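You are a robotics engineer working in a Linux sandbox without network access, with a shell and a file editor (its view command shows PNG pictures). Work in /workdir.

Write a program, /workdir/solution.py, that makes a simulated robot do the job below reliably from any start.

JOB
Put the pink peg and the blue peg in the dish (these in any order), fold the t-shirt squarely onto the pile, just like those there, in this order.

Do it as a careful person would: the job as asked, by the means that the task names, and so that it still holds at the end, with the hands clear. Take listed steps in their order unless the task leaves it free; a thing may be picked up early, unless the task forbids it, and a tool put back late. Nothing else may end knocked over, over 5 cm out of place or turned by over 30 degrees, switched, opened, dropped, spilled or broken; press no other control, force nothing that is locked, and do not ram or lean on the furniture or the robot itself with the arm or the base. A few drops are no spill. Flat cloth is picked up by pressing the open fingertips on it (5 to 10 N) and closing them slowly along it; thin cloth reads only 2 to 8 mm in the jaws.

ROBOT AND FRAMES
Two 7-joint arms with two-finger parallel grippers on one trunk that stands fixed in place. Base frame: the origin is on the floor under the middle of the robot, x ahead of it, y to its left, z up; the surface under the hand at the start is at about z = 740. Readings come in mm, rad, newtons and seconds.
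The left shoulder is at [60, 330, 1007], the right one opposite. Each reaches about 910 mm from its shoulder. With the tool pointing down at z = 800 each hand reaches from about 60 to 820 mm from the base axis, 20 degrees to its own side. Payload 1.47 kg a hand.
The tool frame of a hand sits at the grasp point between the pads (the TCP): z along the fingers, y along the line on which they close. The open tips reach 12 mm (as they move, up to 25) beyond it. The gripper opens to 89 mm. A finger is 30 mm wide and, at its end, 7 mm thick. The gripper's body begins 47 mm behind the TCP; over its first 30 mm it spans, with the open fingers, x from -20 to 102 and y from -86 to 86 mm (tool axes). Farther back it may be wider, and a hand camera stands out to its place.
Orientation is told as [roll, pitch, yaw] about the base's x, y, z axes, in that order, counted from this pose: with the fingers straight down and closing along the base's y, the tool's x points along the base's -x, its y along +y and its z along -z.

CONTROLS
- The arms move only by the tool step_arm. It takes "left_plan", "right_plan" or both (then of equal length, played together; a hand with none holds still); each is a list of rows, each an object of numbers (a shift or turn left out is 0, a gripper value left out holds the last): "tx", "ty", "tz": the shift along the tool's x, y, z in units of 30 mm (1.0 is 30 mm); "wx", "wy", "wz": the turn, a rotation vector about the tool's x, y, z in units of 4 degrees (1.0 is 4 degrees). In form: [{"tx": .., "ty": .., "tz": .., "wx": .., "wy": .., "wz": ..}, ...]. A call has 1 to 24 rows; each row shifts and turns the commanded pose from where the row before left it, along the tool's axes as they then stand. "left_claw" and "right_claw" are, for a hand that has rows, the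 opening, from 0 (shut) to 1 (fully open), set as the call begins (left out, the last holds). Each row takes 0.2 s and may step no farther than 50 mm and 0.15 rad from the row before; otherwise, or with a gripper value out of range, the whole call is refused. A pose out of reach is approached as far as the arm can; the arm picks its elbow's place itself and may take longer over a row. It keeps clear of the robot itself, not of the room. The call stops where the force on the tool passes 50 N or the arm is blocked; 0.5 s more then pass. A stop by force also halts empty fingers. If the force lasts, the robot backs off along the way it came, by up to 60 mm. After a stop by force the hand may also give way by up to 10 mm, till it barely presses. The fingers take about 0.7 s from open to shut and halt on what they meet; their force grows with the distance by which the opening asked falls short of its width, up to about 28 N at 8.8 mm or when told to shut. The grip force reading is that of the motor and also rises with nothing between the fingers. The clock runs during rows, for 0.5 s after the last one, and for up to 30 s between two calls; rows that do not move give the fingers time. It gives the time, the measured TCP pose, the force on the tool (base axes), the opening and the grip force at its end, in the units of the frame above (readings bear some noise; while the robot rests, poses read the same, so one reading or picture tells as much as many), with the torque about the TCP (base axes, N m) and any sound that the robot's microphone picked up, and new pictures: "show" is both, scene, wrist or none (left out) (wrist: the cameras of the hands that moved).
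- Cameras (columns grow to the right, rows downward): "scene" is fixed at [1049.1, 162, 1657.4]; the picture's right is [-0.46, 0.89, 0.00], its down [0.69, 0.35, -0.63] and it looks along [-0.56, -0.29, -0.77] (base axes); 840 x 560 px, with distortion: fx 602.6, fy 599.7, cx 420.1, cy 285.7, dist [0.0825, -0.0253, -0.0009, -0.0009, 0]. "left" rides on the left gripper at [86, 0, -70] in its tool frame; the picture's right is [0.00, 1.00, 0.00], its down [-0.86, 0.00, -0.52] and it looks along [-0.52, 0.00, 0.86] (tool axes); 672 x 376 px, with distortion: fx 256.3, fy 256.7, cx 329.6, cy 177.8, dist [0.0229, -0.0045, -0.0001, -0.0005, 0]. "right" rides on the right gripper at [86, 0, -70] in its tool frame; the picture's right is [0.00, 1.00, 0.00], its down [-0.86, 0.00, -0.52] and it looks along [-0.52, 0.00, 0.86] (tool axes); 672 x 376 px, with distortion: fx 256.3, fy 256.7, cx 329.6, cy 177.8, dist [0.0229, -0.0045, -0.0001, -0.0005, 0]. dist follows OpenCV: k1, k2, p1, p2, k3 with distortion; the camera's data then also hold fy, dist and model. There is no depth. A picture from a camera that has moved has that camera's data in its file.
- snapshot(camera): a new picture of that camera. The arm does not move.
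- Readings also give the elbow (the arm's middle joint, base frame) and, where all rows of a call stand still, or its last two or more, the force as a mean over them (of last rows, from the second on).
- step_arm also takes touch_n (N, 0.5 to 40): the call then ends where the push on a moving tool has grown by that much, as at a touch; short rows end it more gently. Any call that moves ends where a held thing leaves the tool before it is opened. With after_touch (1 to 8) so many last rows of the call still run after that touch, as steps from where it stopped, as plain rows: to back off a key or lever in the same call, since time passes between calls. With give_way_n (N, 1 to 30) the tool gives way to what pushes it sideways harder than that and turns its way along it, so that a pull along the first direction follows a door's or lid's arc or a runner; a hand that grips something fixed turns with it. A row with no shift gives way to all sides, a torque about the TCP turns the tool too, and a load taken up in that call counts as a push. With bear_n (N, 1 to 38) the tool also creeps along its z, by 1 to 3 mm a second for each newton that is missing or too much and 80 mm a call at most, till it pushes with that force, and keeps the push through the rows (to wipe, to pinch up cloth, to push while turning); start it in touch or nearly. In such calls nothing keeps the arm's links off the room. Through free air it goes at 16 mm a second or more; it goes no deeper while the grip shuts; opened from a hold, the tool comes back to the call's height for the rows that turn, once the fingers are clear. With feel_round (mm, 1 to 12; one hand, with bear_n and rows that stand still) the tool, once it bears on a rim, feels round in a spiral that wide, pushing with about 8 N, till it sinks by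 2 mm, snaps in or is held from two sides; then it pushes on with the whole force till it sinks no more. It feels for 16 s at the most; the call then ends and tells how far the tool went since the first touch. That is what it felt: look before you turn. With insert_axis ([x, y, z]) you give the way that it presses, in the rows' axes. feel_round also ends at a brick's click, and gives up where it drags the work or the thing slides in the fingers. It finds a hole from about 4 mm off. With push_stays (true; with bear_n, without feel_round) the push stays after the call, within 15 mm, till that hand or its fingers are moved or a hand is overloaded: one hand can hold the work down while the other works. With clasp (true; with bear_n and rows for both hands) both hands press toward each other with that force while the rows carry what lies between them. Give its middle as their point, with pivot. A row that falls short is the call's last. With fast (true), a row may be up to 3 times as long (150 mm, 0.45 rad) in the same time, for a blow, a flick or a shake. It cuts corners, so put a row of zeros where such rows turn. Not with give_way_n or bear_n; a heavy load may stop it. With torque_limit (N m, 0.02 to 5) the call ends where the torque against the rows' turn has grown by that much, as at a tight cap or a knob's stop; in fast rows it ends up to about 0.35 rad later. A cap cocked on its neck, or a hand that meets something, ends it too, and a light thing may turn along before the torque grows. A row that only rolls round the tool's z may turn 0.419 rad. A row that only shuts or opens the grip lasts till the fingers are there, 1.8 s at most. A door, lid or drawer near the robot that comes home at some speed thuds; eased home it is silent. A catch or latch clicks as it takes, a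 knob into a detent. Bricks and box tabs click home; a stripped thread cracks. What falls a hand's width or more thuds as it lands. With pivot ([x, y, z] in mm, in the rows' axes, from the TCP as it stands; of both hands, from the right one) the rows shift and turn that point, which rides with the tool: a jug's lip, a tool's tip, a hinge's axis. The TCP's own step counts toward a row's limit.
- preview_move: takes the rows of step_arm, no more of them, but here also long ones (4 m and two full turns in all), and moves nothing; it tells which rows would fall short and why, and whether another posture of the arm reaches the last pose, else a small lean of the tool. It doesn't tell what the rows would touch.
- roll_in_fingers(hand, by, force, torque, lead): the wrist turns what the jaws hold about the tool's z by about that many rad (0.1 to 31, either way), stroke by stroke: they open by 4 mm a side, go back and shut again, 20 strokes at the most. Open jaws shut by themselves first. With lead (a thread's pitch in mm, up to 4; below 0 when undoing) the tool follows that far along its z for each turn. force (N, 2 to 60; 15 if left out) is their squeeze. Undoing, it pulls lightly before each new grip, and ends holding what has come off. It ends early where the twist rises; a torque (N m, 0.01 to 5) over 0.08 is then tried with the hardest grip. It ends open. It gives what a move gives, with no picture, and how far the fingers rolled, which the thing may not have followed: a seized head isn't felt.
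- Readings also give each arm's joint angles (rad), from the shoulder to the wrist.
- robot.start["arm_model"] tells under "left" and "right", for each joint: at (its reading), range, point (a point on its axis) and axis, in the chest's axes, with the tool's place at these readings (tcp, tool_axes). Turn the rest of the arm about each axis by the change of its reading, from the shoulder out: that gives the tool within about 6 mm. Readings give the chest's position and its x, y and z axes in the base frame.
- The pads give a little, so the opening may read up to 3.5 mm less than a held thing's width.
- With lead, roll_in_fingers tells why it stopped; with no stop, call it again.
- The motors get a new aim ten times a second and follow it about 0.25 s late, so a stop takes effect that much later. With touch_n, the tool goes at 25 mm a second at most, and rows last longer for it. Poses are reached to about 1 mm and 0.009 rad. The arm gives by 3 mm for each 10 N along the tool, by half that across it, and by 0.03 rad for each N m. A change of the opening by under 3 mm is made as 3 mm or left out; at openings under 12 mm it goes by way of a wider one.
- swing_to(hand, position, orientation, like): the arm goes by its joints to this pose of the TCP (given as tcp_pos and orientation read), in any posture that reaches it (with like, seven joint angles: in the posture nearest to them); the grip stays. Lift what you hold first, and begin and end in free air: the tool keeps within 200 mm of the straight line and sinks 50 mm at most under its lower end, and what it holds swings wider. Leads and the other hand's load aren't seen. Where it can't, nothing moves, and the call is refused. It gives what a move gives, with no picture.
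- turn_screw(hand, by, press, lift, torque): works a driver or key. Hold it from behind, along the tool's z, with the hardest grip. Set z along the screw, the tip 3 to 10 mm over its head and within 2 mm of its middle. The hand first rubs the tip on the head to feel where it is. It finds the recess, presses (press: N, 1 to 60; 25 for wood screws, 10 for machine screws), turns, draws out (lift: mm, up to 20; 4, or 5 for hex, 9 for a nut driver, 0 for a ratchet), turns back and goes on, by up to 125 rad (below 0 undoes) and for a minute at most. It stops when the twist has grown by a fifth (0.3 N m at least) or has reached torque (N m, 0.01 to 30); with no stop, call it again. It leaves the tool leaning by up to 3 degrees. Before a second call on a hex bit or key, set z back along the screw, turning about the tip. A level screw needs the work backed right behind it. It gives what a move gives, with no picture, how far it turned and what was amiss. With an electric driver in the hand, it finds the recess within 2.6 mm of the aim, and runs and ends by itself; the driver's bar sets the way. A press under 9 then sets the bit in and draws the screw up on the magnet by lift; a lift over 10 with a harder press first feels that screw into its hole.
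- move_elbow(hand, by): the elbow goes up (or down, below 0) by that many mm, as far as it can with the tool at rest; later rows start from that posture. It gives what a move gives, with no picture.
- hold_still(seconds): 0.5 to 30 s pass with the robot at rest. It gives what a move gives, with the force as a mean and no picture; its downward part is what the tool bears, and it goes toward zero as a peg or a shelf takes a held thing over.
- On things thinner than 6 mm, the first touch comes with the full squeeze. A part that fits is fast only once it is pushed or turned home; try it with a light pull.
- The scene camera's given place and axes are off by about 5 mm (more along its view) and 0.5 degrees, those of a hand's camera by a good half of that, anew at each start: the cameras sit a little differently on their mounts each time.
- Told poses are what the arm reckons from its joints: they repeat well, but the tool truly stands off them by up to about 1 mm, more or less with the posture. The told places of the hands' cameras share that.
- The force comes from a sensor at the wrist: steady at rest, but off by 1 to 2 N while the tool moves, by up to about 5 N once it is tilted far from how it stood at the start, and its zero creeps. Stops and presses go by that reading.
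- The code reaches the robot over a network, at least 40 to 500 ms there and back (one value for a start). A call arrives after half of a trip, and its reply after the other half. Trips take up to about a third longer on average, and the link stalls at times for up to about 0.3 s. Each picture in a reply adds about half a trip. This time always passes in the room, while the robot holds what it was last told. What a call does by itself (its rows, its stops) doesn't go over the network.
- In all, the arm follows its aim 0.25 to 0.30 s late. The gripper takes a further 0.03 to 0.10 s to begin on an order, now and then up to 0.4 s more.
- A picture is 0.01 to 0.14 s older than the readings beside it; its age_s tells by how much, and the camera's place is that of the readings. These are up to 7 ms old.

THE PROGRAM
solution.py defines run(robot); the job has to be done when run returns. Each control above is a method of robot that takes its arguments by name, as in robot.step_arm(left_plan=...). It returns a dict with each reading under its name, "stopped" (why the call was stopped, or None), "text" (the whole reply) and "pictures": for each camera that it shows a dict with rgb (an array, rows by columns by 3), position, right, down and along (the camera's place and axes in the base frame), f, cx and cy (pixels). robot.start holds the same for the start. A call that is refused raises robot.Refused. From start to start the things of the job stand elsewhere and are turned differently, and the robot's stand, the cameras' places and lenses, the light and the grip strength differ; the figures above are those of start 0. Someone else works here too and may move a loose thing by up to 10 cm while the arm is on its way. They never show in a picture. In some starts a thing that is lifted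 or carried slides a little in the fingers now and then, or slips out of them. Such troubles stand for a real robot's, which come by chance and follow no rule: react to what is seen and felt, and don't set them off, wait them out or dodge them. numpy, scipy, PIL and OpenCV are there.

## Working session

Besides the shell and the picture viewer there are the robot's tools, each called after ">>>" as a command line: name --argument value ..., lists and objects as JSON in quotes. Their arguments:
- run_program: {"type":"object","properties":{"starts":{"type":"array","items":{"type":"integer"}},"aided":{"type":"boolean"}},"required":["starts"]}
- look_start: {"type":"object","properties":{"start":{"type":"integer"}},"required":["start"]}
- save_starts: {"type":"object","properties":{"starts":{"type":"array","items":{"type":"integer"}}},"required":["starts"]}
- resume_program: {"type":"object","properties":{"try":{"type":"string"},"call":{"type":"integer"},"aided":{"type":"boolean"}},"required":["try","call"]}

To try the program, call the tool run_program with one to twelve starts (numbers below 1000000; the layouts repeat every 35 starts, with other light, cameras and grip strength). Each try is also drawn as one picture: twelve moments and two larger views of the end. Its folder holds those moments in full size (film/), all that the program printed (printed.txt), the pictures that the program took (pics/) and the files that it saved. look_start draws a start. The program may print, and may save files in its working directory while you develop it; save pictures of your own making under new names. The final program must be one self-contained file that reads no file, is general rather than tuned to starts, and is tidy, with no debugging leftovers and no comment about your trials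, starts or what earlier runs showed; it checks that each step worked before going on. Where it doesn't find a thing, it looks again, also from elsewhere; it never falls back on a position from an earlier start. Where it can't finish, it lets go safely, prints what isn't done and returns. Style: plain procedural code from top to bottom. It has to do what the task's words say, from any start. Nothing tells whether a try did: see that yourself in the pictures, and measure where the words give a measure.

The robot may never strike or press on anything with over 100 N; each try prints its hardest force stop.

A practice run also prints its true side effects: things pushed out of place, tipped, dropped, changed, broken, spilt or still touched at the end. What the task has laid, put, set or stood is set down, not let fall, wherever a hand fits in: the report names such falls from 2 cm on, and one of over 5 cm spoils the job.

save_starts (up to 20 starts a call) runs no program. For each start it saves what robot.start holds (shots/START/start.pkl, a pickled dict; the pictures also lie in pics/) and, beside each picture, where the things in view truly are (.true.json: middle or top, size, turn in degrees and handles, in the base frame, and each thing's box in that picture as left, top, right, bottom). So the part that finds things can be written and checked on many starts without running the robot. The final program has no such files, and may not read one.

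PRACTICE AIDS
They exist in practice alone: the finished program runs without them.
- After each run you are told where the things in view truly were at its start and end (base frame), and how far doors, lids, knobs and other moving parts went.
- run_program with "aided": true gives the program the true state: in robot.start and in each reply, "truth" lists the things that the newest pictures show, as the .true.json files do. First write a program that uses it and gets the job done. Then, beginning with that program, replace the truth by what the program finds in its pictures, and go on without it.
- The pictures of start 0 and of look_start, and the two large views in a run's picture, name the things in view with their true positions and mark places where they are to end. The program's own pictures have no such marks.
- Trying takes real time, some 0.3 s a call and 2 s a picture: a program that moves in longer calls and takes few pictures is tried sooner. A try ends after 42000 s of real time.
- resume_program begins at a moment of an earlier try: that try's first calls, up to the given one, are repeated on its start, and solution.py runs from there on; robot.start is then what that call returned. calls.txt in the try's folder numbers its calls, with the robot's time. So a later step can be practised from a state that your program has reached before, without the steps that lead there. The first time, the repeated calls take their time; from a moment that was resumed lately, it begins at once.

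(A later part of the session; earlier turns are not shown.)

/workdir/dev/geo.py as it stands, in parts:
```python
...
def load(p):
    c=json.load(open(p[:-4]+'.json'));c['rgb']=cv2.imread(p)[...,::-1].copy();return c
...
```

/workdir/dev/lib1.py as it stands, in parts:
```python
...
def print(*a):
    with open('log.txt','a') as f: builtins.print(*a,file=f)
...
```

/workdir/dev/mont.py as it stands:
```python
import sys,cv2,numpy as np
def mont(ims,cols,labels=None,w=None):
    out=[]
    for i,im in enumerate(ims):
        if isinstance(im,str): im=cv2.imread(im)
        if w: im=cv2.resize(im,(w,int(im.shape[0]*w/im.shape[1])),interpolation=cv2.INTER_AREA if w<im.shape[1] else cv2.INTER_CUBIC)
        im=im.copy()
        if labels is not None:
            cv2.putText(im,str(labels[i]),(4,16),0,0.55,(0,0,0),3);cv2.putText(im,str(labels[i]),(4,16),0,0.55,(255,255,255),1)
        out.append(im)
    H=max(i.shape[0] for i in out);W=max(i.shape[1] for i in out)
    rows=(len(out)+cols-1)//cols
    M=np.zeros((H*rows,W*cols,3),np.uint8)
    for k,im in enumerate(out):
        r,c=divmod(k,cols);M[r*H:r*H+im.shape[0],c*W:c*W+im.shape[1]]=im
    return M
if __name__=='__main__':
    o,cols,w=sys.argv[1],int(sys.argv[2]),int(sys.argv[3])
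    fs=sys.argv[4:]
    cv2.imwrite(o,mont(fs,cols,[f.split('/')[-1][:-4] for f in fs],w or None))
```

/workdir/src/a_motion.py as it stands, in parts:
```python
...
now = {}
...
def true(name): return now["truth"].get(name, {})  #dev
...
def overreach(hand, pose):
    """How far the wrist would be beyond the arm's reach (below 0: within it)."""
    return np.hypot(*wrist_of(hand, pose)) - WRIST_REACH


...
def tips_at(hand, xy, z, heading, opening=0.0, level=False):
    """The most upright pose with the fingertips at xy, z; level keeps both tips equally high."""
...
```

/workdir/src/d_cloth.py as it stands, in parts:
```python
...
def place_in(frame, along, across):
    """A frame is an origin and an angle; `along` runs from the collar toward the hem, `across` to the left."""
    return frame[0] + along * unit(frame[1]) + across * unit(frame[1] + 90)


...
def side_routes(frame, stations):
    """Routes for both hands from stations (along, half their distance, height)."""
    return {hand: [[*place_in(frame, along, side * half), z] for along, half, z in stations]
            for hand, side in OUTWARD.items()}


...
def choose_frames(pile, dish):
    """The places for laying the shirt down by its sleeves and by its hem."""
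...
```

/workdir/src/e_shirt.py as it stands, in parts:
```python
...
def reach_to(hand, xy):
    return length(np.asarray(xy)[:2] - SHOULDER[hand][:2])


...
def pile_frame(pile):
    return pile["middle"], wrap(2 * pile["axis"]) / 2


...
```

View /workdir/viz/a.jpg

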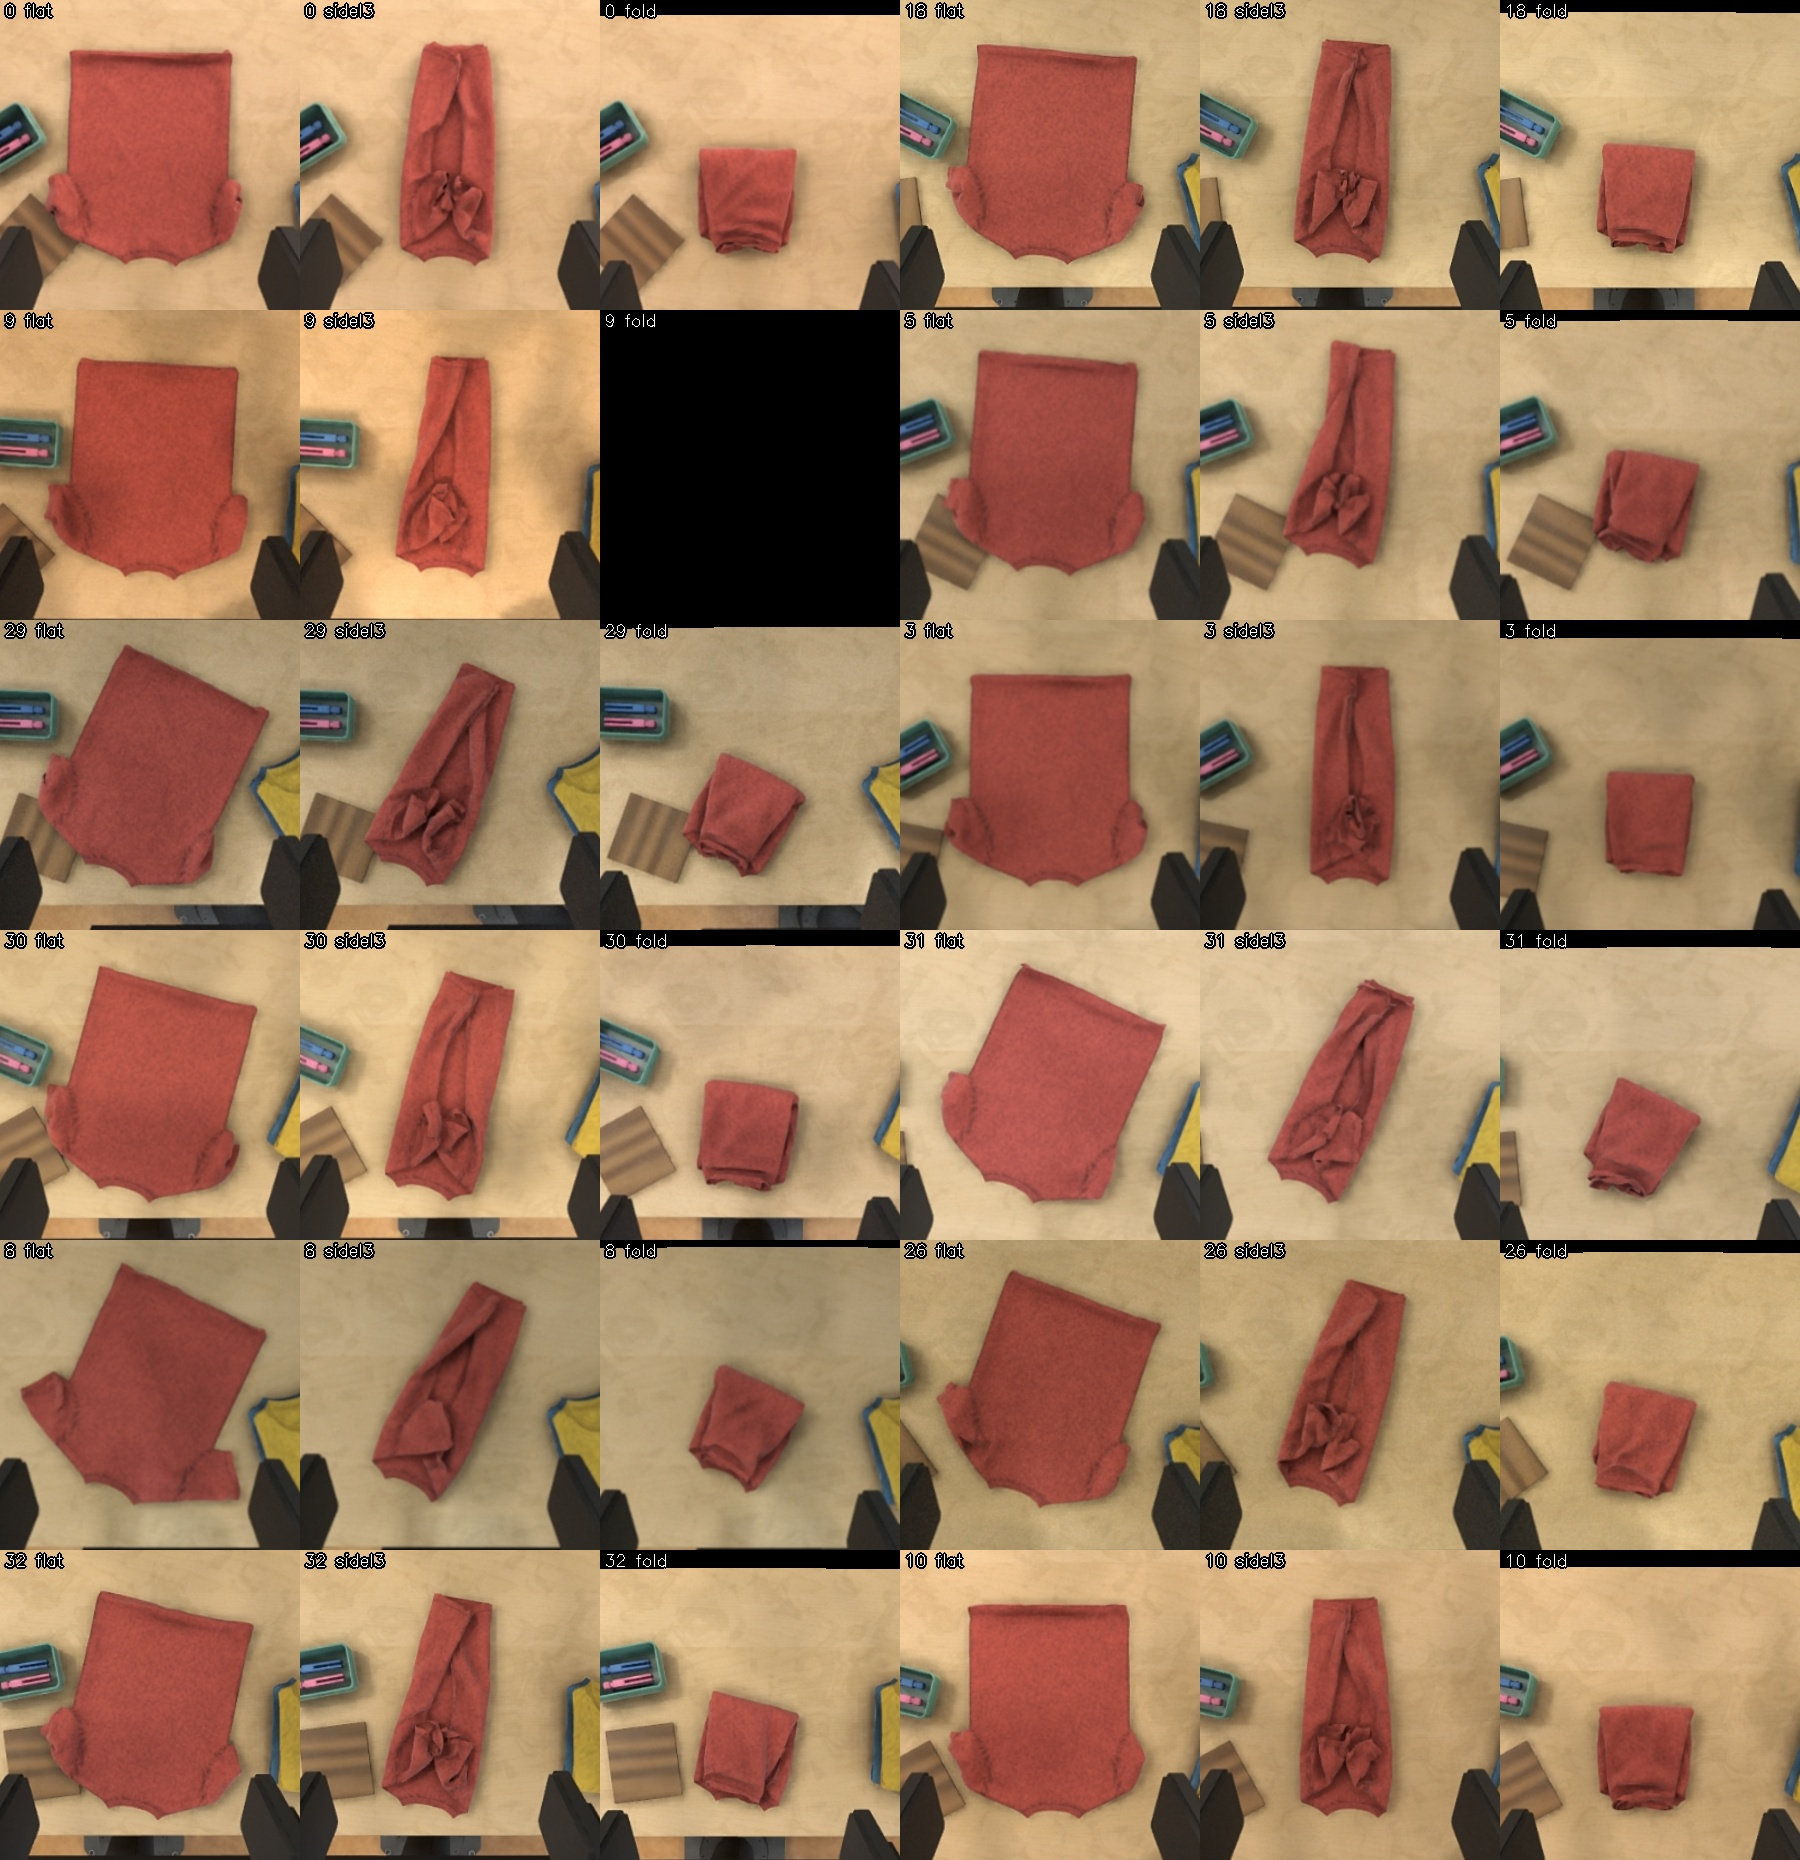

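```bash
cd /workdir
rm -f viz/a.jpg; cat dev/sidev.py; python dev/sidev.py 013 0 18 5 29 3 30 31 8 26 32 10
```

```text
import sys,glob;sys.path.insert(0,'/workdir/dev')
from mont import *
run=sys.argv[1]; ims=[];lab=[]
for s in sys.argv[2:]:
    im=cv2.imread(sorted(glob.glob(f'/workdir/runs/{run}_start{s}/film/*.png'))[-1]); I=im.astype(int)
    m=((I[...,2]-I[...,1]>55)&(I[...,2]-I[...,0]>55)&(I[...,0]-I[...,1]>-15)).astype('u1')
    m[:im.shape[0]//6]=0
    n,l,st,ce=cv2.connectedComponentsWithStats(cv2.morphologyEx(m,cv2.MORPH_CLOSE,np.ones((5,5)))); k=1+st[1:,4].argmax(); cx,cy=map(int,ce[k])
    r=im.shape[1]//11
    im=cv2.copyMakeBorder(im,r,r,r,r,0)[cy:cy+2*r,cx:cx+2*r]
    ims.append(cv2.resize(im,(400,400),interpolation=cv2.INTER_CUBIC));lab.append(s)
cv2.imwrite('/workdir/viz/a.jpg',mont(ims,4,lab,400))
```

View /workdir/viz/a.jpg

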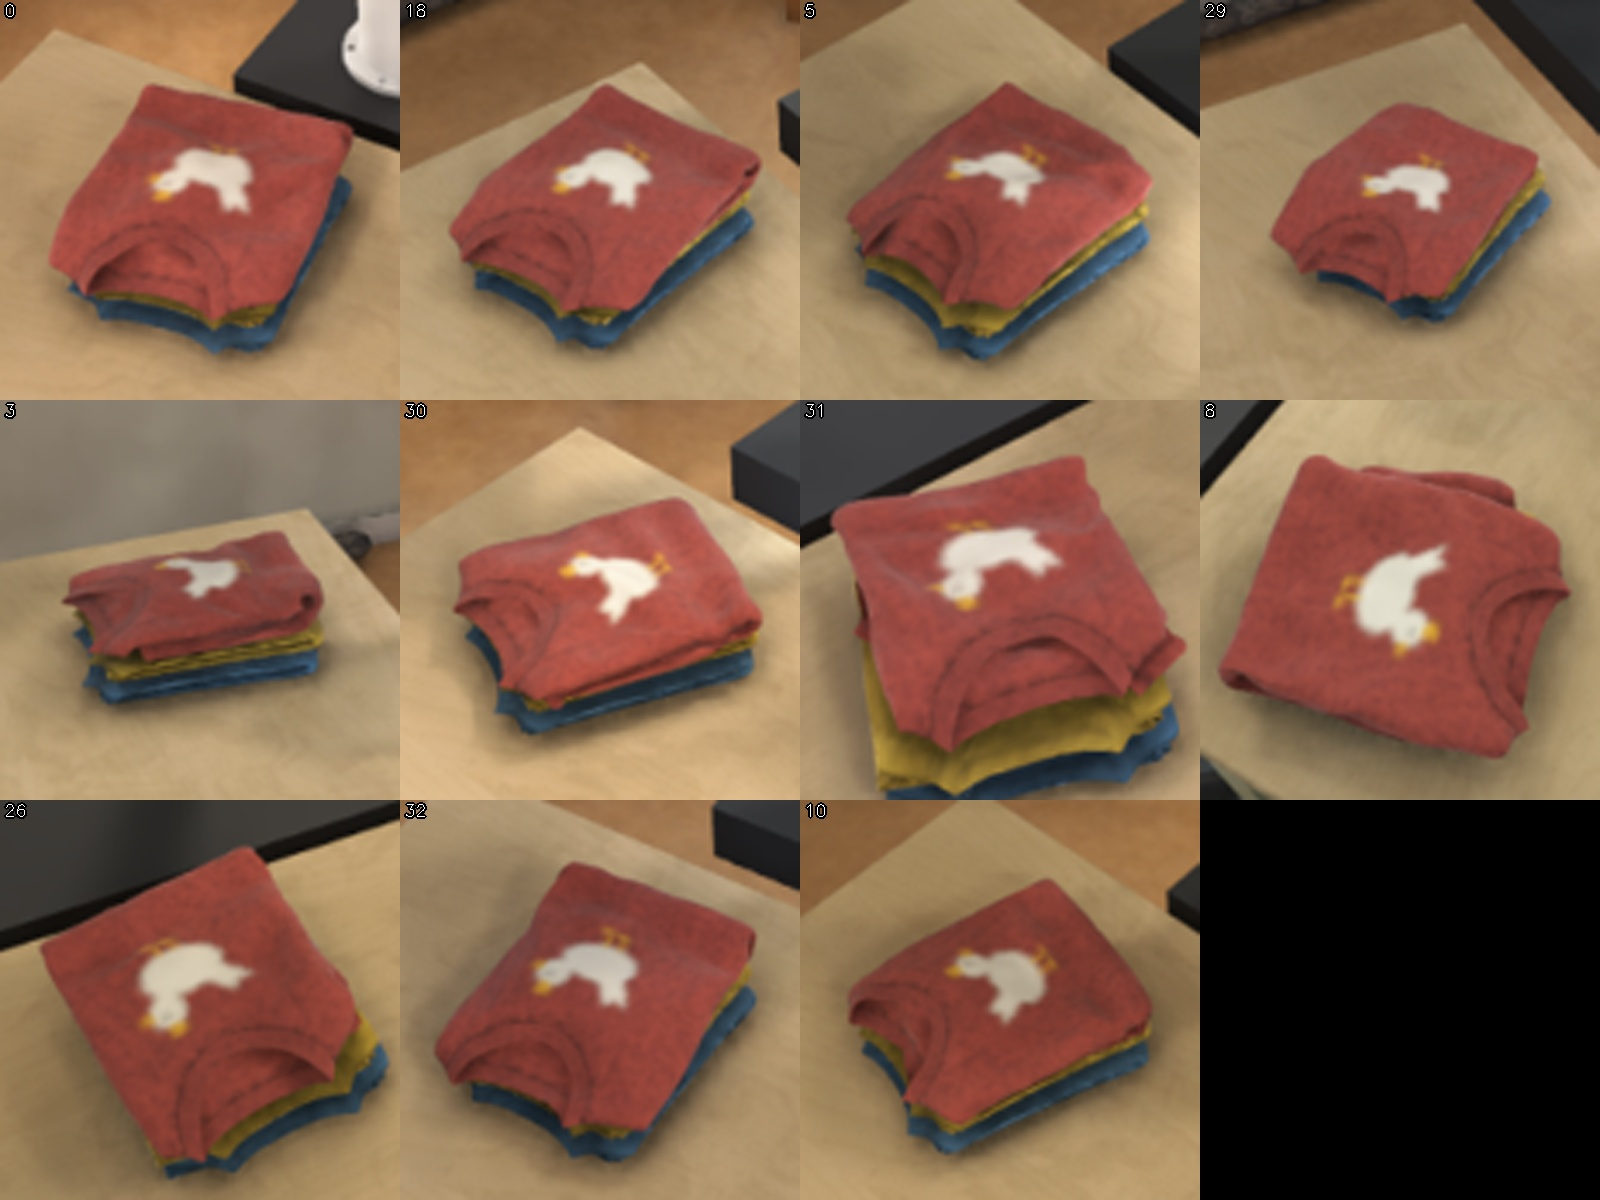

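```bash
cd /workdir && for s in 31 0; do sed -n '/^STRIP/,$p' runs/013_start$s/log.txt | grep -v swin | cut -c1-190; done; rm -f viz/a.jpg; python - <<'E'
import sys,glob;sys.path.insert(0,'dev')
from mont import *
ims=[];lab=[]
for s in (31,0,8):
    for t in ('sidel3','fold'):
        f=sorted(glob.glob(f'runs/013_start{s}/x_{t}*.png'))
        ims.append(cv2.resize(cv2.imread(f[-1])[40:310,60:240],None,fx=2.5,fy=2.5,interpolation=cv2.INTER_CUBIC));lab.append(f'{s} {t}')
cv2.imwrite('viz/a.jpg',mont(ims,6,lab,300))
E
```

```text
STRIP [485.1, 390.4] -25.3 -215.0 223.6 64.7 -53.7 [219.6, 217.4]
#154 step t=286.2 real=7 l [700, 355, 789, 65, 0, 0] F[-0.2, 0.2, -0.1] w43.7 r [646, 244, 791, -116, 17, 36] F[-0.2, 0.0, 0.1] w43.7  
#155 step t=288.2 real=36 l [701, 354, 770, 65, 0, 0] F[-0.2, 0.3, 1.9] w44.0 stopped in row 7 (left hand): the force on the tool changed by as much as was asked; the commanded p 
#156 step t=290.3 real=42 r [646, 244, 771, -116, 17, 36] F[0.2, -0.3, -0.3] w43.7 stopped in row 7 (right hand): the force on the tool changed by as much as was asked; the commanded  
#157 step t=291.4 real=23 l [701, 354, 770, 65, 0, 0] F[-0.2, 0.2, 2.9] w44.0 r [646, 244, 770, -116, 17, 36] F[0.1, -0.3, 1.5] w43.7  
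#158 step t=293.9 real=62 l [701, 355, 771, 65, 0, 0] F[-1.5, 0.5, 4.9] w4.3 r [645, 245, 771, -115, 17, 37] F[-1.2, -0.3, 3.2] w4.7  
#159 step t=298.3 real=140 l [343, 518, 778, 65, 0, 0] F[1.6, -1.6, 8.4] w4.0 r [296, 412, 780, -97, 6, 19] F[1.5, -0.3, 2.9] w4.3  
#160 step t=300.7 real=80 l [343, 519, 779, 65, 1, 0] F[0.0, 0.2, 0.0] w34.1 r [296, 410, 777, -98, 6, 19] F[-0.3, 0.0, 0.5] w33.2  
#161 step t=302.7 real=46 l [319, 528, 894, 65, 0, 0] F[-0.2, 0.1, 0.1] w34.1 r [272, 422, 898, -98, 7, 21] F[0.3, 0.0, -0.6] w33.5  
#164 step t=312.4 real=4 l [312, 58, 1220, 0, 31, 0] F[0.0, 0.3, -0.1] w88.7  
#165 snap t=312.4 real=1  PIC
#167 snap t=314.4 real=1  PIC
#169 snap t=317.3 real=1  PIC
LOOK fold 11 [[319, 504, 742], [318, 467, 744], [353, 378, 751], [428, 431, 754]] [313, 461, 742] 0.2 784.0
PACKET [482.9, 385.0] -29.4 226.5 [132.5, 164.9, 171.9, 172.9, 187.1] 0 PILE [376.3, 58.3] -22.9 [378.0, 53.0, 771.0] -114.0
#172 step t=326.1 real=10 l [493, 450, 804, 61, 0, 0] F[0.0, 0.4, -0.1] w43.7 r [434, 333, 806, -110, 8, 15] F[0.4, 0.1, -0.2] w43.7  
#173 step t=328.7 real=53 l [494, 450, 774, 61, 0, 0] F[0.0, 0.0, 1.5] w43.7 stopped in row 9 (left hand): the force on the tool changed by as much as was asked; the commanded p 
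#174 step t=331.3 real=75 r [435, 333, 777, -110, 9, 15] F[0.5, -0.1, 1.8] w43.7 stopped in row 9 (right hand): the force on the tool changed by as much as was asked; the commanded  
#175 step t=332.6 real=43 l [494, 451, 773, 61, 0, 0] F[-0.2, -0.1, 3.3] w43.7 r [435, 333, 776, -110, 8, 16] F[0.5, 0.2, 2.8] w43.7  
#176 step t=334.7 real=97 l [494, 451, 773, 61, 0, 0] F[-1.1, -0.2, 4.7] w8.1 r [434, 334, 776, -110, 9, 16] F[-0.4, 0.3, 3.3] w7.8  
#177 step t=337.9 real=113 l [419, 491, 1065, 61, 0, 0] F[-0.6, -0.7, -0.2] w7.8 r [355, 373, 1067, -103, 12, 28] F[0.8, 1.6, -1.3] w7.8  
#178 step t=343.6 real=194 l [316, 152, 826, 67, 0, 0] F[0.1, -0.6, 1.0] w8.1 r [270, 36, 828, -110, 0, 0] F[1.6, 0.2, 2.4] w7.8  
#179 step t=344.9 real=40 l [316, 152, 826, 67, 0, 0] F[-0.3, 0.3, 0.0] w44.0 r [269, 35, 828, -110, 0, 0] F[-0.1, 0.0, -0.3] w43.7  
#180 step t=346.7 real=33 l [292, 162, 944, 67, 0, 0] F[-0.3, 0.2, -0.3] w44.0 r [244, 45, 947, -110, 0, 0] F[0.1, 0.0, -0.8] w43.7  
#183 step t=354.3 real=3 l [311, 58, 1140, 0, 31, 0] F[-0.3, 0.6, 0.1] w88.7  
#184 snap t=354.3 real=1  PIC
LOOK pile 12 [[483, 95, 787], [430, 33, 800], [346, -21, 796], [335, 91, 795]] [450, 28, 787] 0.2 824.0
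END [-124.4, -94.1] [92.6, 107.0] [-89, -86, -85, -85, -88, -82, -81, -77] [88, 89, 92, 94, 96, 97, 101, 106] 824.0 [378.0, 53.0, 771.0] -114.0
STRIP [491.7, 20.7] -2.2 -207.2 226.7 63.1 -73.1 [226.8, 228.8]
#164 step t=309.1 real=15 l [710, 63, 788, 88, 0, -2] F[0.0, 0.8, -0.1] w44.5 r [707, -50, 790, -92, 0, 5] F[-0.1, 0.3, -0.3] w44.1  
#165 step t=311.3 real=31 l [711, 62, 768, 88, 0, -2] F[-0.1, 0.9, 1.4] w44.5 stopped in row 7 (left hand): the force on the tool changed by as much as was asked; the commanded p 
#166 step t=313.5 real=45 r [708, -49, 768, -92, 0, 5] F[-0.2, 0.2, 1.2] w44.1 stopped in row 7 (right hand): the force on the tool changed by as much as was asked; the commanded  
#167 step t=314.4 real=20 l [711, 62, 768, 88, 0, -2] F[-0.1, 0.9, 2.7] w44.5 r [708, -49, 768, -92, 0, 5] F[-0.6, 0.0, 3.0] w44.1  
#168 step t=315.8 real=35 l [711, 61, 770, 88, 0, -3] F[-0.6, 0.5, 4.3] w3.6 r [708, -48, 769, -92, 0, 5] F[-1.0, 0.3, 4.3] w3.2  
#169 step t=320.2 real=124 l [319, 82, 776, 88, 0, 0] F[0.3, 1.4, 2.1] w3.6 r [312, -27, 776, -92, 0, 0] F[1.0, -1.1, 1.9] w3.2  
#170 step t=321.4 real=37 l [318, 82, 776, 88, 0, 0] F[0.2, 0.9, 1.1] w33.6 r [312, -28, 776, -92, 0, 0] F[-0.7, -0.3, 0.3] w34.4  
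#171 step t=323.2 real=33 l [293, 83, 894, 88, 0, 0] F[0.0, 0.6, -0.3] w33.6 r [285, -27, 894, -92, 0, 0] F[0.5, 0.2, -0.4] w34.4  
#174 step t=332.5 real=3 r [290, -370, 1220, 0, 31, 0] F[0.9, -0.3, -0.6] w88.7  
#175 snap t=332.5 real=1  PIC
#177 snap t=337.7 real=1  PIC
#180 step t=346.1 real=4 l [346, 25, 1220, 0, 31, 0] F[0.5, 0.3, 0.6] w88.7  
#181 snap t=346.1 real=1  PIC
LOOK fold 12 [[324, 29, 745], [325, 28, 752], [411, -37, 750], [422, 34, 762]] [321, 24, 741] 0.3 781.0
PACKET [492.2, 28.0] -2.2 210.6 [178.3, 188.2, 190.3, 188.2, 192.3] 0 PILE [351.8, -369.6] 8.5 [353.0, -369.0, 771.0] -82.0
#184 step t=353.9 real=10 l [500, 90, 804, 88, 0, 0] F[0.2, 0.6, 0.1] w44.1 r [496, -35, 804, -92, 0, 0] F[0.1, 0.2, 0.0] w43.5  
#185 step t=356.4 real=57 l [501, 90, 774, 88, 0, 0] F[0.0, 0.7, 2.8] w44.1 stopped in row 9 (left hand): the force on the tool changed by as much as was asked; the commanded p 
#186 step t=358.9 real=60 r [496, -34, 774, -92, 0, 0] F[-0.4, -0.1, 2.4] w43.5 stopped in row 9 (right hand): the force on the tool changed by as much as was asked; the commanded  
#187 step t=359.8 real=27 l [501, 90, 773, 88, 0, 0] F[-0.1, 0.9, 3.5] w44.1 r [496, -34, 773, -92, 0, 0] F[-0.8, -0.3, 4.1] w44.1  
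#188 step t=361.2 real=40 l [502, 89, 775, 88, 0, 0] F[0.7, 0.9, 5.1] w7.6 r [497, -33, 774, -92, 0, 0] F[-0.4, 0.8, 5.8] w6.5  
#189 step t=364.0 real=60 l [412, 93, 1064, 88, 0, 0] F[0.0, 0.3, -0.5] w7.2 r [406, -30, 1064, -92, 0, 0] F[0.2, 0.4, -1.0] w6.1  
#190 step t=370.2 real=142 l [262, -320, 826, 97, 0, 0] F[0.6, 0.5, 1.2] w7.2 r [283, -444, 826, -81, -4, 2] F[0.3, 0.8, 1.3] w6.1  
#191 step t=371.5 real=28 l [262, -320, 825, 97, 0, 0] F[-0.1, 0.6, 0.3] w44.1 r [283, -444, 826, -81, -4, 2] F[-0.6, 0.6, 0.2] w44.1  
#192 step t=373.5 real=28 l [236, -324, 943, 97, 0, -2] F[0.1, 1.1, -0.1] w44.1 r [257, -448, 944, -81, -4, 2] F[-0.4, 0.5, -0.2] w44.1  
#195 step t=382.5 real=2 r [290, -370, 1140, 0, 31, 0] F[0.7, -0.3, -0.5] w88.7  
#196 snap t=382.5 real=1  PIC
LOOK pile 13 [[433, -311, 792], [424, -389, 798], [366, -439, 790], [360, -374, 793]] [454, -356, 783] 0.3 817.0
END [-108.5, -100.5] [118.1, 101.9] [-97, -96, -95, -96, -97, -98, -99, -100] [94, 97, 98, 99, 101, 101, 101, 101] 817.0 [353.0, -369.0, 771.0] -82.0
```

View /workdir/viz/a.jpg

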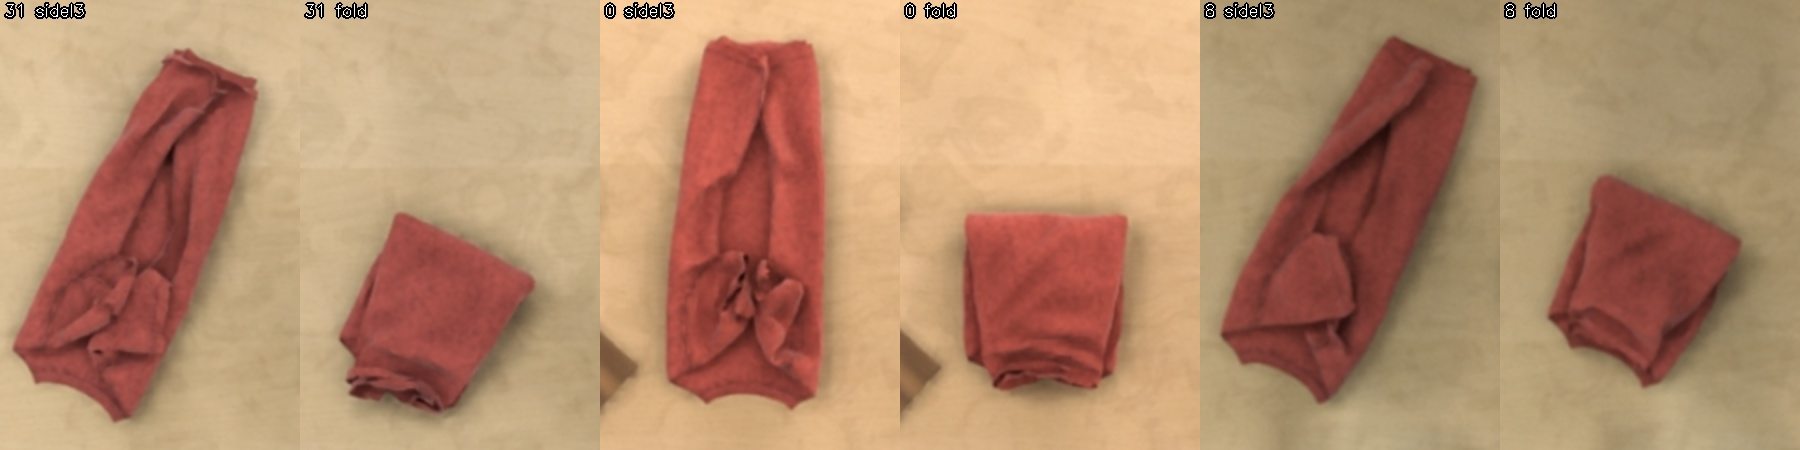

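```bash
cd /workdir && cat > /tmp/n.py <<'E'
import sys,re,ast,numpy as np
run=sys.argv[1]
for s in sys.argv[2:]:
    L=open(f'/workdir/runs/{run}_start{s}/log.txt').read().split('\n')
    st=[l for l in L if l.startswith('STRIP')]
    if not st: continue
    m=re.match(r'STRIP (\[.*?\]) (\S+) (\S+) (\S+)',st[0]); o=np.array(ast.literal_eval(m[1])); a=np.radians(float(m[2])); ax=np.array([[np.cos(a),np.sin(a)],[-np.sin(a),np.cos(a)]])
    out=[]
    for l in L:
        m2=re.match(r'LOOK (\w+) \d+ (\[\[.*\]\]) (\[.*?\])',l)
        if m2 and m2[1] in('flat','sidel3','fold'):
            c=np.array(ast.literal_eval(m2[2]))[:,:2]; n=np.array(ast.literal_eval(m2[3]))[:2]
            out.append(f"{m2[1]} neck {((n-o)@ax.T).astype(int).tolist()} hem {((c[:2]-o)@ax.T).astype(int).tolist()}")
    print(s,'collar',m[3],'hem',m[4],'|',' | '.join(out[-2:]))
E
python /tmp/n.py 013 0 18 5 29 3 30 31 8 26 32 10; ls runs/013_start0/film; cat runs/013_start0/calls.txt | tail -32 | head -12 | cut -c1-200
```

```text
0 collar -207.2 hem 226.7 | sidel3 neck [-199, -9] hem [[193, 0], [186, -4]] | fold neck [-170, -3] hem [[-167, 1], [-166, 0]]
18 collar -207.0 hem 227.5 | sidel3 neck [-197, -12] hem [[197, 5], [188, -27]] | fold neck [-173, -10] hem [[-161, 3], [-161, -23]]
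5 collar -201.6 hem 235.1 | sidel3 neck [-182, -23] hem [[228, 65], [208, 19]] | fold neck [-169, -30] hem [[-159, 40], [-166, -6]]
29 collar -216.8 hem 220.9 | sidel3 neck [-207, -7] hem [[190, -1], [178, 35]] | fold neck [-189, -5] hem [[-182, -9], [-158, 28]]
3 collar -205.8 hem 226.2 | sidel3 neck [-198, -5] hem [[194, 18], [196, 4]] | fold neck [-175, 7] hem [[-164, -5], [-170, -1]]
30 collar -209.6 hem 229.7 | sidel3 neck [-198, 9] hem [[198, -6], [197, -28]] | fold neck [-178, 3] hem [[-171, 9], [-189, 0]]
31 collar -215.0 hem 223.6 | sidel3 neck [-196, -14] hem [[193, -19], [189, -3]] | fold neck [-185, -9] hem [[-198, 31], [-183, -2]]
8 collar -205.6 hem 226.9 | sidel3 neck [-201, -18] hem [[203, -11], [186, -8]] | fold neck [-182, -13] hem [[-151, -3], [-153, 6]]
26 collar -211.7 hem 227.6 | sidel3 neck [-195, -13] hem [[199, -19], [199, -21]] | fold neck [-171, -19] hem [[-184, 50], [-169, -16]]
32 collar -204.3 hem 225.9 | sidel3 neck [-194, -18] hem [[205, -11], [187, -4]] | fold neck [-177, -25] hem [[-148, -11], [-138, -10]]
10 collar -210.7 hem 224.0 | sidel3 neck [-196, -16] hem [[208, 0], [185, -14]] | fold neck [-175, -20] hem [[-190, -6], [-163, -17]]
00_0s.png
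01_26s.png
02_42s.png
03_66s.png
04_88s.png
05_122s.png
06_147s.png
07_188s.png
08_222s.png
09_275s.png
10_323s.png
11_386s.png
166 313.5 s step_arm
167 314.4 s step_arm
168 315.8 s step_arm
169 320.2 s step_arm
170 321.4 s step_arm
171 323.2 s step_arm
172 326.8 s swing_to
173 331.1 s swing_to
174 332.5 s step_arm
175 332.7 s snapshot
176 337.7 s swing_to
177 338.0 s snapshot
```

```bash
cd /workdir && cat > /tmp/n2.py <<'E'
import sys,re,ast,numpy as np
run=sys.argv[1]
def fr(o,a):
    a=np.radians(float(a)); return np.array(ast.literal_eval(o)),np.array([[np.cos(a),np.sin(a)],[-np.sin(a),np.cos(a)]])
for s in sys.argv[2:]:
    L=open(f'/workdir/runs/{run}_start{s}/log.txt').read().split('\n'); out=[]
    for l in L:
        m2=re.match(r'LOOK (\w+) \d+ (\[\[.*\]\]) (\[.*?\])',l)
        if m2: n=np.array(ast.literal_eval(m2[3]))[:2]+.5*np.sign(np.array(ast.literal_eval(m2[3]))[:2])*0
        m=re.match(r'FLAT (\[.*?\]) (\S+) (\S+)',l)
        if m and float(m[3])>395: o,ax=fr(m[1],m[2]); out=['flat %d'%((n-o)@ax.T)[1]]
        m=re.match(r'SIDE \S+ \S+ \S+ \[.*?\] (\[.*?\]) (\S+)',l)
        if m: o,ax=fr(m[1],m[2]); out.append('%d'%((n-o)@ax.T)[1])
        m=re.match(r'(STRIP|PACKET) (\[.*?\]) (\S+)',l)
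        if m: o,ax=fr(m[2],m[3]); out.append(m[1]+' %d'%((n-o)@ax.T)[1])
        m=re.match(r'PACKET.*PILE (\[.*?\]) (\S+)',l)
        if m: po,pax=fr(m[1],m[2])
        m=re.match(r'END (\[.*?\]) (\[.*?\]) (\[.*?\]) (\[.*?\])',l)
        if m:
            mid=(np.array(ast.literal_eval(m[3]))+np.array(ast.literal_eval(m[4])))/2
            out.append('END %s mid %.0f %.0f'%(((n-po)@pax.T).astype(int),mid[:2].mean(),mid[-2:].mean()))
    print(s,*out)
E
python /tmp/n2.py 013 0 18 5 29 3 30 31 8 26 32 10
```

```text
0 flat -12 -12 -12 -12 -15 STRIP -9 PACKET -10 END [103  -1] mid -0 1
18 flat -8 -9 -6 -5 -9 STRIP -12 PACKET -13 END [103   0] mid 2 7
5 flat -11 -11 -7 -6 4 STRIP -23 PACKET -23 END [ 89 -12] mid -3 2
29 flat -8 -7 -9 -3 4 STRIP -7 PACKET -13 END [114  -1] mid -6 -8
3 flat -10 -9 -9 -10 -13 STRIP -5 PACKET -2 END [99  2] mid -2 3
30 flat -1 -2 -3 0 -2 STRIP 9 PACKET 5 END [101   5] mid 2 0
31 flat -12 -10 -10 -5 1 STRIP -14 PACKET -17 END [79  0] mid 0 12
8 flat -15 -14 -12 -12 -9 STRIP -18 PACKET -13 END [112 -22] mid -4 -4
26 flat -6 -6 -4 -2 1 STRIP -13 PACKET -11 END [ 95 -16] mid -4 -4
32 flat -10 -13 -10 -8 -3 STRIP -18 PACKET -16 END [106 -11] mid 0 8
10 flat -9 -11 -8 -7 -1 STRIP -16 PACKET -20 END [91 -4] mid -1 5
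```

```bash
cd /workdir && cat dev/frames.py | head -30; cat dev/pic.py | head -30; cat > /tmp/p.py <<'E'
import sys;sys.path.insert(0,'/workdir/dev')
from pic import *
import json,glob
S.note=lambda *a:None
def truth(s):
    T={}
    for f in glob.glob(f'/workdir/shots/{s}/pics/*.true.json'):
        d=json.load(open(f))
        for t in (d if isinstance(d,list) else d.get('things',d)): T[t['name']]=t
    return T
if __name__=='__main__':
  for s in range(35):
    T=truth(s); y=T.get('folded yellow t-shirt'); d=T.get('dish')
    if not y: print(s,'no pile'); continue
    pile={'middle':np.array(y['centre'][:2]),'axis':(y['yaw']+91)%180,'long':229,'short':189}
    size=208;half=62
    stations=[(al-size/2,half,782+h) for al,h in ((size+25,240),(size+25,195),(size-30,160),(72,50),(22,20))]
    ov=[int(S.overreach('left',S.tips_at('left',p[:2],p[2],S.pile_frame(pile)[1]+90))) for p in S.side_routes(S.pile_frame(pile),stations)['left']]
    fr=''
    if d:
        dish={'middle':np.array(d['centre'][:2]),'axis':d['yaw']%180,'long':160,'short':100}
        S.now['mat']={c:np.array(T[c+' peg']['centre'][:2]) for c in('pink','blue') if c+' peg' in T}
        f=S.choose_frames(pile,dish)[1]
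        fr=f'{f[0].astype(int)} {f[1]} hemreach L {S.reach_to("left",S.place_in(f,230,58)):.0f} R {S.reach_to("right",S.place_in(f,230,-58)):.0f}'
    print(s,pile['middle'].astype(int),int(S.pile_frame(pile)[1]),ov if max(ov)>0 else '',fr)
E
python /tmp/p.py
```

```text
import sys;sys.path.insert(0,'/workdir');sys.path.insert(0,'/workdir/dev')
import os;os.chdir('/tmp')
import solution as S,numpy as np,pickle,cv2
from mont import mont
from col import things
ims=[]
for i in map(int,sys.argv[1:]):
    T=things(i);y=T['folded yellow t-shirt'];pile=dict(middle=np.array(y['centre'][:2]),axis=y['yaw']+90,long=220,short=182)
    if 'dish' in T: dish=dict(middle=np.array(T['dish']['centre'][:2]),axis=T['dish']['yaw'],long=150,short=90)
    else: t=T['line dish'];dish=dict(middle=np.array(t['top'][:2]),axis=t['yaw'],long=150,short=90)
    S.now['mat']={c:np.array(T[c+' peg']['centre'][:2]) for c in('pink','blue')}
    G,F=S.choose_frames(pile,dish)
    im=np.full((220,400,3),255,'u1');P=lambda p:(int((900-p[1])/4),int((880-p[0])/4))
    def poly(f,pts,c): cv2.polylines(im,[np.array([P(S.place_in(f,a,b)) for a,b in pts])],True,c,1,cv2.LINE_AA)
    for t,c in((pile,(0,160,200)),(dish,(0,160,0))): poly((t['middle'],t['axis']),[(a*t['long']/2,b*t['short']/2) for a,b in((1,1),(1,-1),(-1,-1),(-1,1))],c)
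    cv2.circle(im,P(np.mean(list(S.now['mat'].values()),0)),20,(50,80,120))
    h=[(212,160),(-60,160),(-45,190),(-105,243),(-185,150),(-212,58)];poly(F,h+[(a,-b) for a,b in h[::-1]],(0,0,255))
    h=[(150,160),(-55,160),(-55,240),(-135,240)];poly(G,h+[(a,-b) for a,b in h[::-1]],(255,100,0))
    for s in S.SHOULDER.values(): cv2.circle(im,P(s),12,0)
    cv2.putText(im,f"{i} {F[0].astype(int)} {F[1]} {G[1]}",(5,15),0,.5,0);ims.append(im)
cv2.imwrite('/workdir/viz/a.jpg',mont(ims,5,None,300))
import sys,json,glob,os,cv2,numpy as np
sys.path.insert(0,'/workdir');sys.path.insert(0,'/workdir/dev')
import solution as S
def shot(f):
    d=json.load(open(f[:-4]+'.json')); d['rgb']=cv2.imread(f)[...,::-1]; return d
def pics(run,s): return sorted(f for f in glob.glob(f'/workdir/runs/{run}_start{s}/pics/*.png') if not f.split('/')[-1].startswith('000'))
0 [ 353 -369] 9  [480  30] 0 hemreach L 694 R 717
1 [ 385 -436] 4  [480 -20] 0 hemreach L 713 R 697
2 [ 340 -440] -2  [490 -30] -5 hemreach L 738 R 691
3 [ 384 -492] -4  [ 480 -100] 0 hemreach L 749 R 672
4 [ 374 -331] -21  
5 [ 403 -331] 4  [490  40] -5 hemreach L 710 R 716
6 [ 396 -109] 5  
7 [ 449 -283] -10  
8 [388  10] 17  
9 [ 386 -486] -4  [ 560 -150] 20 hemreach L 778 R 764
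10 [ 387 -454] -17  [480 -60] 0 hemreach L 730 R 684
11 [ 330 -396] -1  [480 -10] 0 hemreach L 709 R 701
12 [ 431 -332] -7  [490  50] -10 hemreach L 717 R 706
13 [ 417 -334] -21  [540  30] 10 hemreach L 725 R 794
14 [ 352 -591] -12 [81, 80, 49, 10, -2] [ 490 -190] 15 hemreach L 755 R 682
15 [ 454 -320] 32  [480  20] -10 hemreach L 719 R 685
16 [ 361 -293] 6  [520  40] 20 hemreach L 675 R 800
17 [ 336 -476] -3  [480 -60] 0 hemreach L 730 R 684
18 [ 402 -398] 15  [490 -40] -10 hemreach L 754 R 675
19 [ 411 -578] 20 [18, 17, 12, 25, 31] [ 480 -170] 5 hemreach L 770 R 666
20 [ 430 -371] -26  [490  50] -5 hemreach L 707 R 720
21 [ 453 -343] -5  [480  10] -15 hemreach L 732 R 666
22 [ 350 -433] 14  [490 -40] -5 hemreach L 743 R 688
23 [ 353 -319] -5  [550 -10] 15 hemreach L 732 R 796
24 [ 364 -353] 11  [500   0] 25 hemreach L 649 R 770
25 [ 354 -176] -11  [480 170] -15 hemreach L 677 R 736
26 [ 331 -109] 9  [490 230] -20 hemreach L 677 R 758
27 [ 349 -295] -6  [490  80] -5 hemreach L 697 R 734
28 [ 334 -330] -3  
29 [431   8] 31  
30 [ 433 -355] -25  [480   0] -15 hemreach L 737 R 663
31 [378  53] -23  
32 [ 435 -405] -1  [480 -60] -15 hemreach L 766 R 646
33 [ 375 -276] -19  [500  80] 15 hemreach L 661 R 793
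34 [ 449 -196] -8  
```

```bash
cd /workdir && for s in 29 8 26 5; do sed -n '/^PACKET/,$p' runs/013_start$s/log.txt | grep -E '^(PACKET|END|#.*step)' | cut -c1-170 | sed -n '1p;6,10p;12p'; done
```

```text
PACKET [496.9, 325.8] -29.2 208.6 [179.9, 188.0, 187.3, 184.6, 190.6] 0 PILE [434.9, 4.8] 31.4 [431.0, 8.0, 771.0] -60.0
#198 step t=342.3 real=54 l [524, 383, 775, 61, 0, 0] F[-0.4, 0.1, 6.4] w6.5 r [466, 270, 775, -114, 4, 7] F[0.7, 0.0, 4.9] w4.9  
#199 step t=345.8 real=128 l [448, 425, 1065, 61, 0, 0] F[-0.3, -0.8, -0.1] w6.5 r [384, 309, 1065, -107, 9, 17] F[0.3, 0.6, -0.4] w4.9  
#200 step t=350.7 real=181 l [332, 16, 826, 120, 0, 0] F[0.9, 0.1, 0.9] w5.7 r [398, -91, 826, -58, 0, 0] F[0.0, 0.7, 0.8] w4.6  
#201 step t=352.0 real=40 l [332, 16, 826, 120, 0, 0] F[0.2, 0.2, 0.1] w43.7 r [399, -90, 824, -58, 0, 0] F[-0.4, 0.0, -0.1] w43.7  
#202 step t=353.8 real=35 l [309, 2, 945, 121, 0, 0] F[0.1, 0.1, 0.0] w43.7 r [376, -104, 944, -58, 0, 0] F[-0.2, 0.0, -0.3] w43.7  
END [-100.3, -110.7] [123.7, 93.7] [-97, -102, -103, -105, -105, -108, -110, -106] [88, 87, 87, 86, 87, 88, 92, 93] 818.0 [431.0, 8.0, 771.0] -60.0
PACKET [503.0, 326.5] -24.6 212.0 [163.7, 174.6, 180.8, 179.1, 190.5] 0 PILE [392.0, 9.1] 16.9 [388.0, 10.0, 771.0] -74.0
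#177 step t=301.1 real=46 l [538, 379, 776, 66, 0, 0] F[-0.4, 0.6, 6.2] w5.3 r [482, 266, 776, -115, 3, 7] F[-0.3, 0.7, 5.1] w6.4  
#178 step t=303.7 real=84 l [456, 417, 1065, 66, 0, 0] F[0.1, -0.4, 0.0] w4.8 r [404, 295, 1066, -109, 9, 17] F[1.5, -0.2, -0.8] w5.9  
#179 step t=308.5 real=161 l [293, 44, 827, 107, 0, 0] F[1.1, 0.0, 2.2] w4.5 r [331, -74, 826, -73, 1, 0] F[1.1, -0.1, 1.1] w5.9  
#180 step t=309.8 real=45 l [294, 44, 826, 107, 0, 0] F[0.0, 0.0, 0.2] w43.7 r [331, -74, 825, -73, 0, 0] F[0.6, -0.3, 0.1] w44.0  
#181 step t=311.4 real=32 l [268, 37, 945, 107, 0, 0] F[0.1, -0.1, 0.0] w43.7 r [305, -82, 943, -73, 0, 0] F[0.2, -0.4, -0.2] w44.0  
END [-102.5, -112.0] [125.5, 105.1] [-94, -99, -101, -104, -106, -107, -110, -112] [88, 87, 96, 96, 98, 103, 105, 102] 816.0 [388.0, 10.0, 771.0] -74.0
PACKET [498.4, 246.5] -12.7 213.5 [160.1, 174.6, 177.7, 179.6, 184.8] 0 PILE [329.7, -107.6] 9.3 [331.0, -109.0, 771.0] -82.0
#180 step t=307.1 real=93 l [511, 307, 773, 77, 0, 0] F[-1.5, -0.3, 4.6] w6.5 r [481, 189, 776, -103, 0, 0] F[-1.0, 0.2, 6.1] w7.2  
#181 step t=309.7 real=86 l [424, 327, 1065, 77, 0, 0] F[-0.3, -1.0, -0.9] w6.5 r [397, 204, 1062, -103, 1, 2] F[0.4, 0.9, -1.4] w6.8  
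#182 step t=314.7 real=179 l [236, -60, 826, 99, 0, 0] F[0.9, -0.6, 1.2] w6.5 r [259, -179, 828, -81, -3, -3] F[0.9, 0.6, 1.3] w6.8  
#183 step t=316.1 real=49 l [236, -60, 826, 99, 0, 0] F[-0.1, -0.6, -0.2] w43.2 r [258, -179, 827, -81, -4, -3] F[0.1, -0.1, 0.4] w43.9  
#184 step t=317.8 real=32 l [210, -64, 945, 99, 0, 0] F[0.1, -0.2, -0.6] w43.6 r [233, -184, 946, -81, -4, -3] F[-0.1, 0.0, 0.2] w43.9  
END [-115.5, -98.4] [111.2, 91.1] [-98, -97, -97, -96, -96, -97, -97, -96] [90, 88, 87, 88, 86, 89, 90, 87] 823.0 [331.0, -109.0, 771.0] -82.0
PACKET [499.2, 37.8] -12.1 211.7 [182.4, 186.8, 186.3, 183.3, 181.6] 0 PILE [401.9, -328.6] 4.6 [403.0, -331.0, 771.0] -87.0
#176 step t=326.5 real=100 l [516, 97, 773, 78, 0, 0] F[-0.9, 0.0, 4.3] w7.9 r [495, -23, 774, -102, 0, 0] F[0.5, 0.6, 3.8] w6.7  
#177 step t=329.2 real=100 l [433, 114, 1065, 78, 0, 0] F[0.2, -0.5, -1.3] w7.9 r [407, -6, 1064, -102, 0, 0] F[0.6, 0.3, -0.3] w6.7  
#178 step t=334.6 real=189 l [314, -274, 826, 94, 0, 0] F[1.1, -0.7, 1.3] w7.7 r [321, -396, 827, -86, 0, 0] F[0.9, 0.4, 0.8] w6.7  
#179 step t=336.0 real=40 l [314, -273, 826, 95, 0, 0] F[-0.2, -0.3, -0.1] w43.7 r [321, -396, 827, -86, 0, 0] F[0.2, 0.2, 0.3] w43.7  
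#180 step t=337.8 real=29 l [288, -275, 945, 94, 0, 0] F[0.2, -0.4, 0.3] w43.7 r [296, -398, 945, -86, 0, 0] F[0.2, 0.0, 0.2] w43.7  
END [-118.1, -96.3] [108.8, 95.9] [-93, -95, -94, -96, -95, -95, -93, -90] [89, 87, 88, 88, 89, 93, 95, 94] 826.0 [403.0, -331.0, 771.0] -87.0
```

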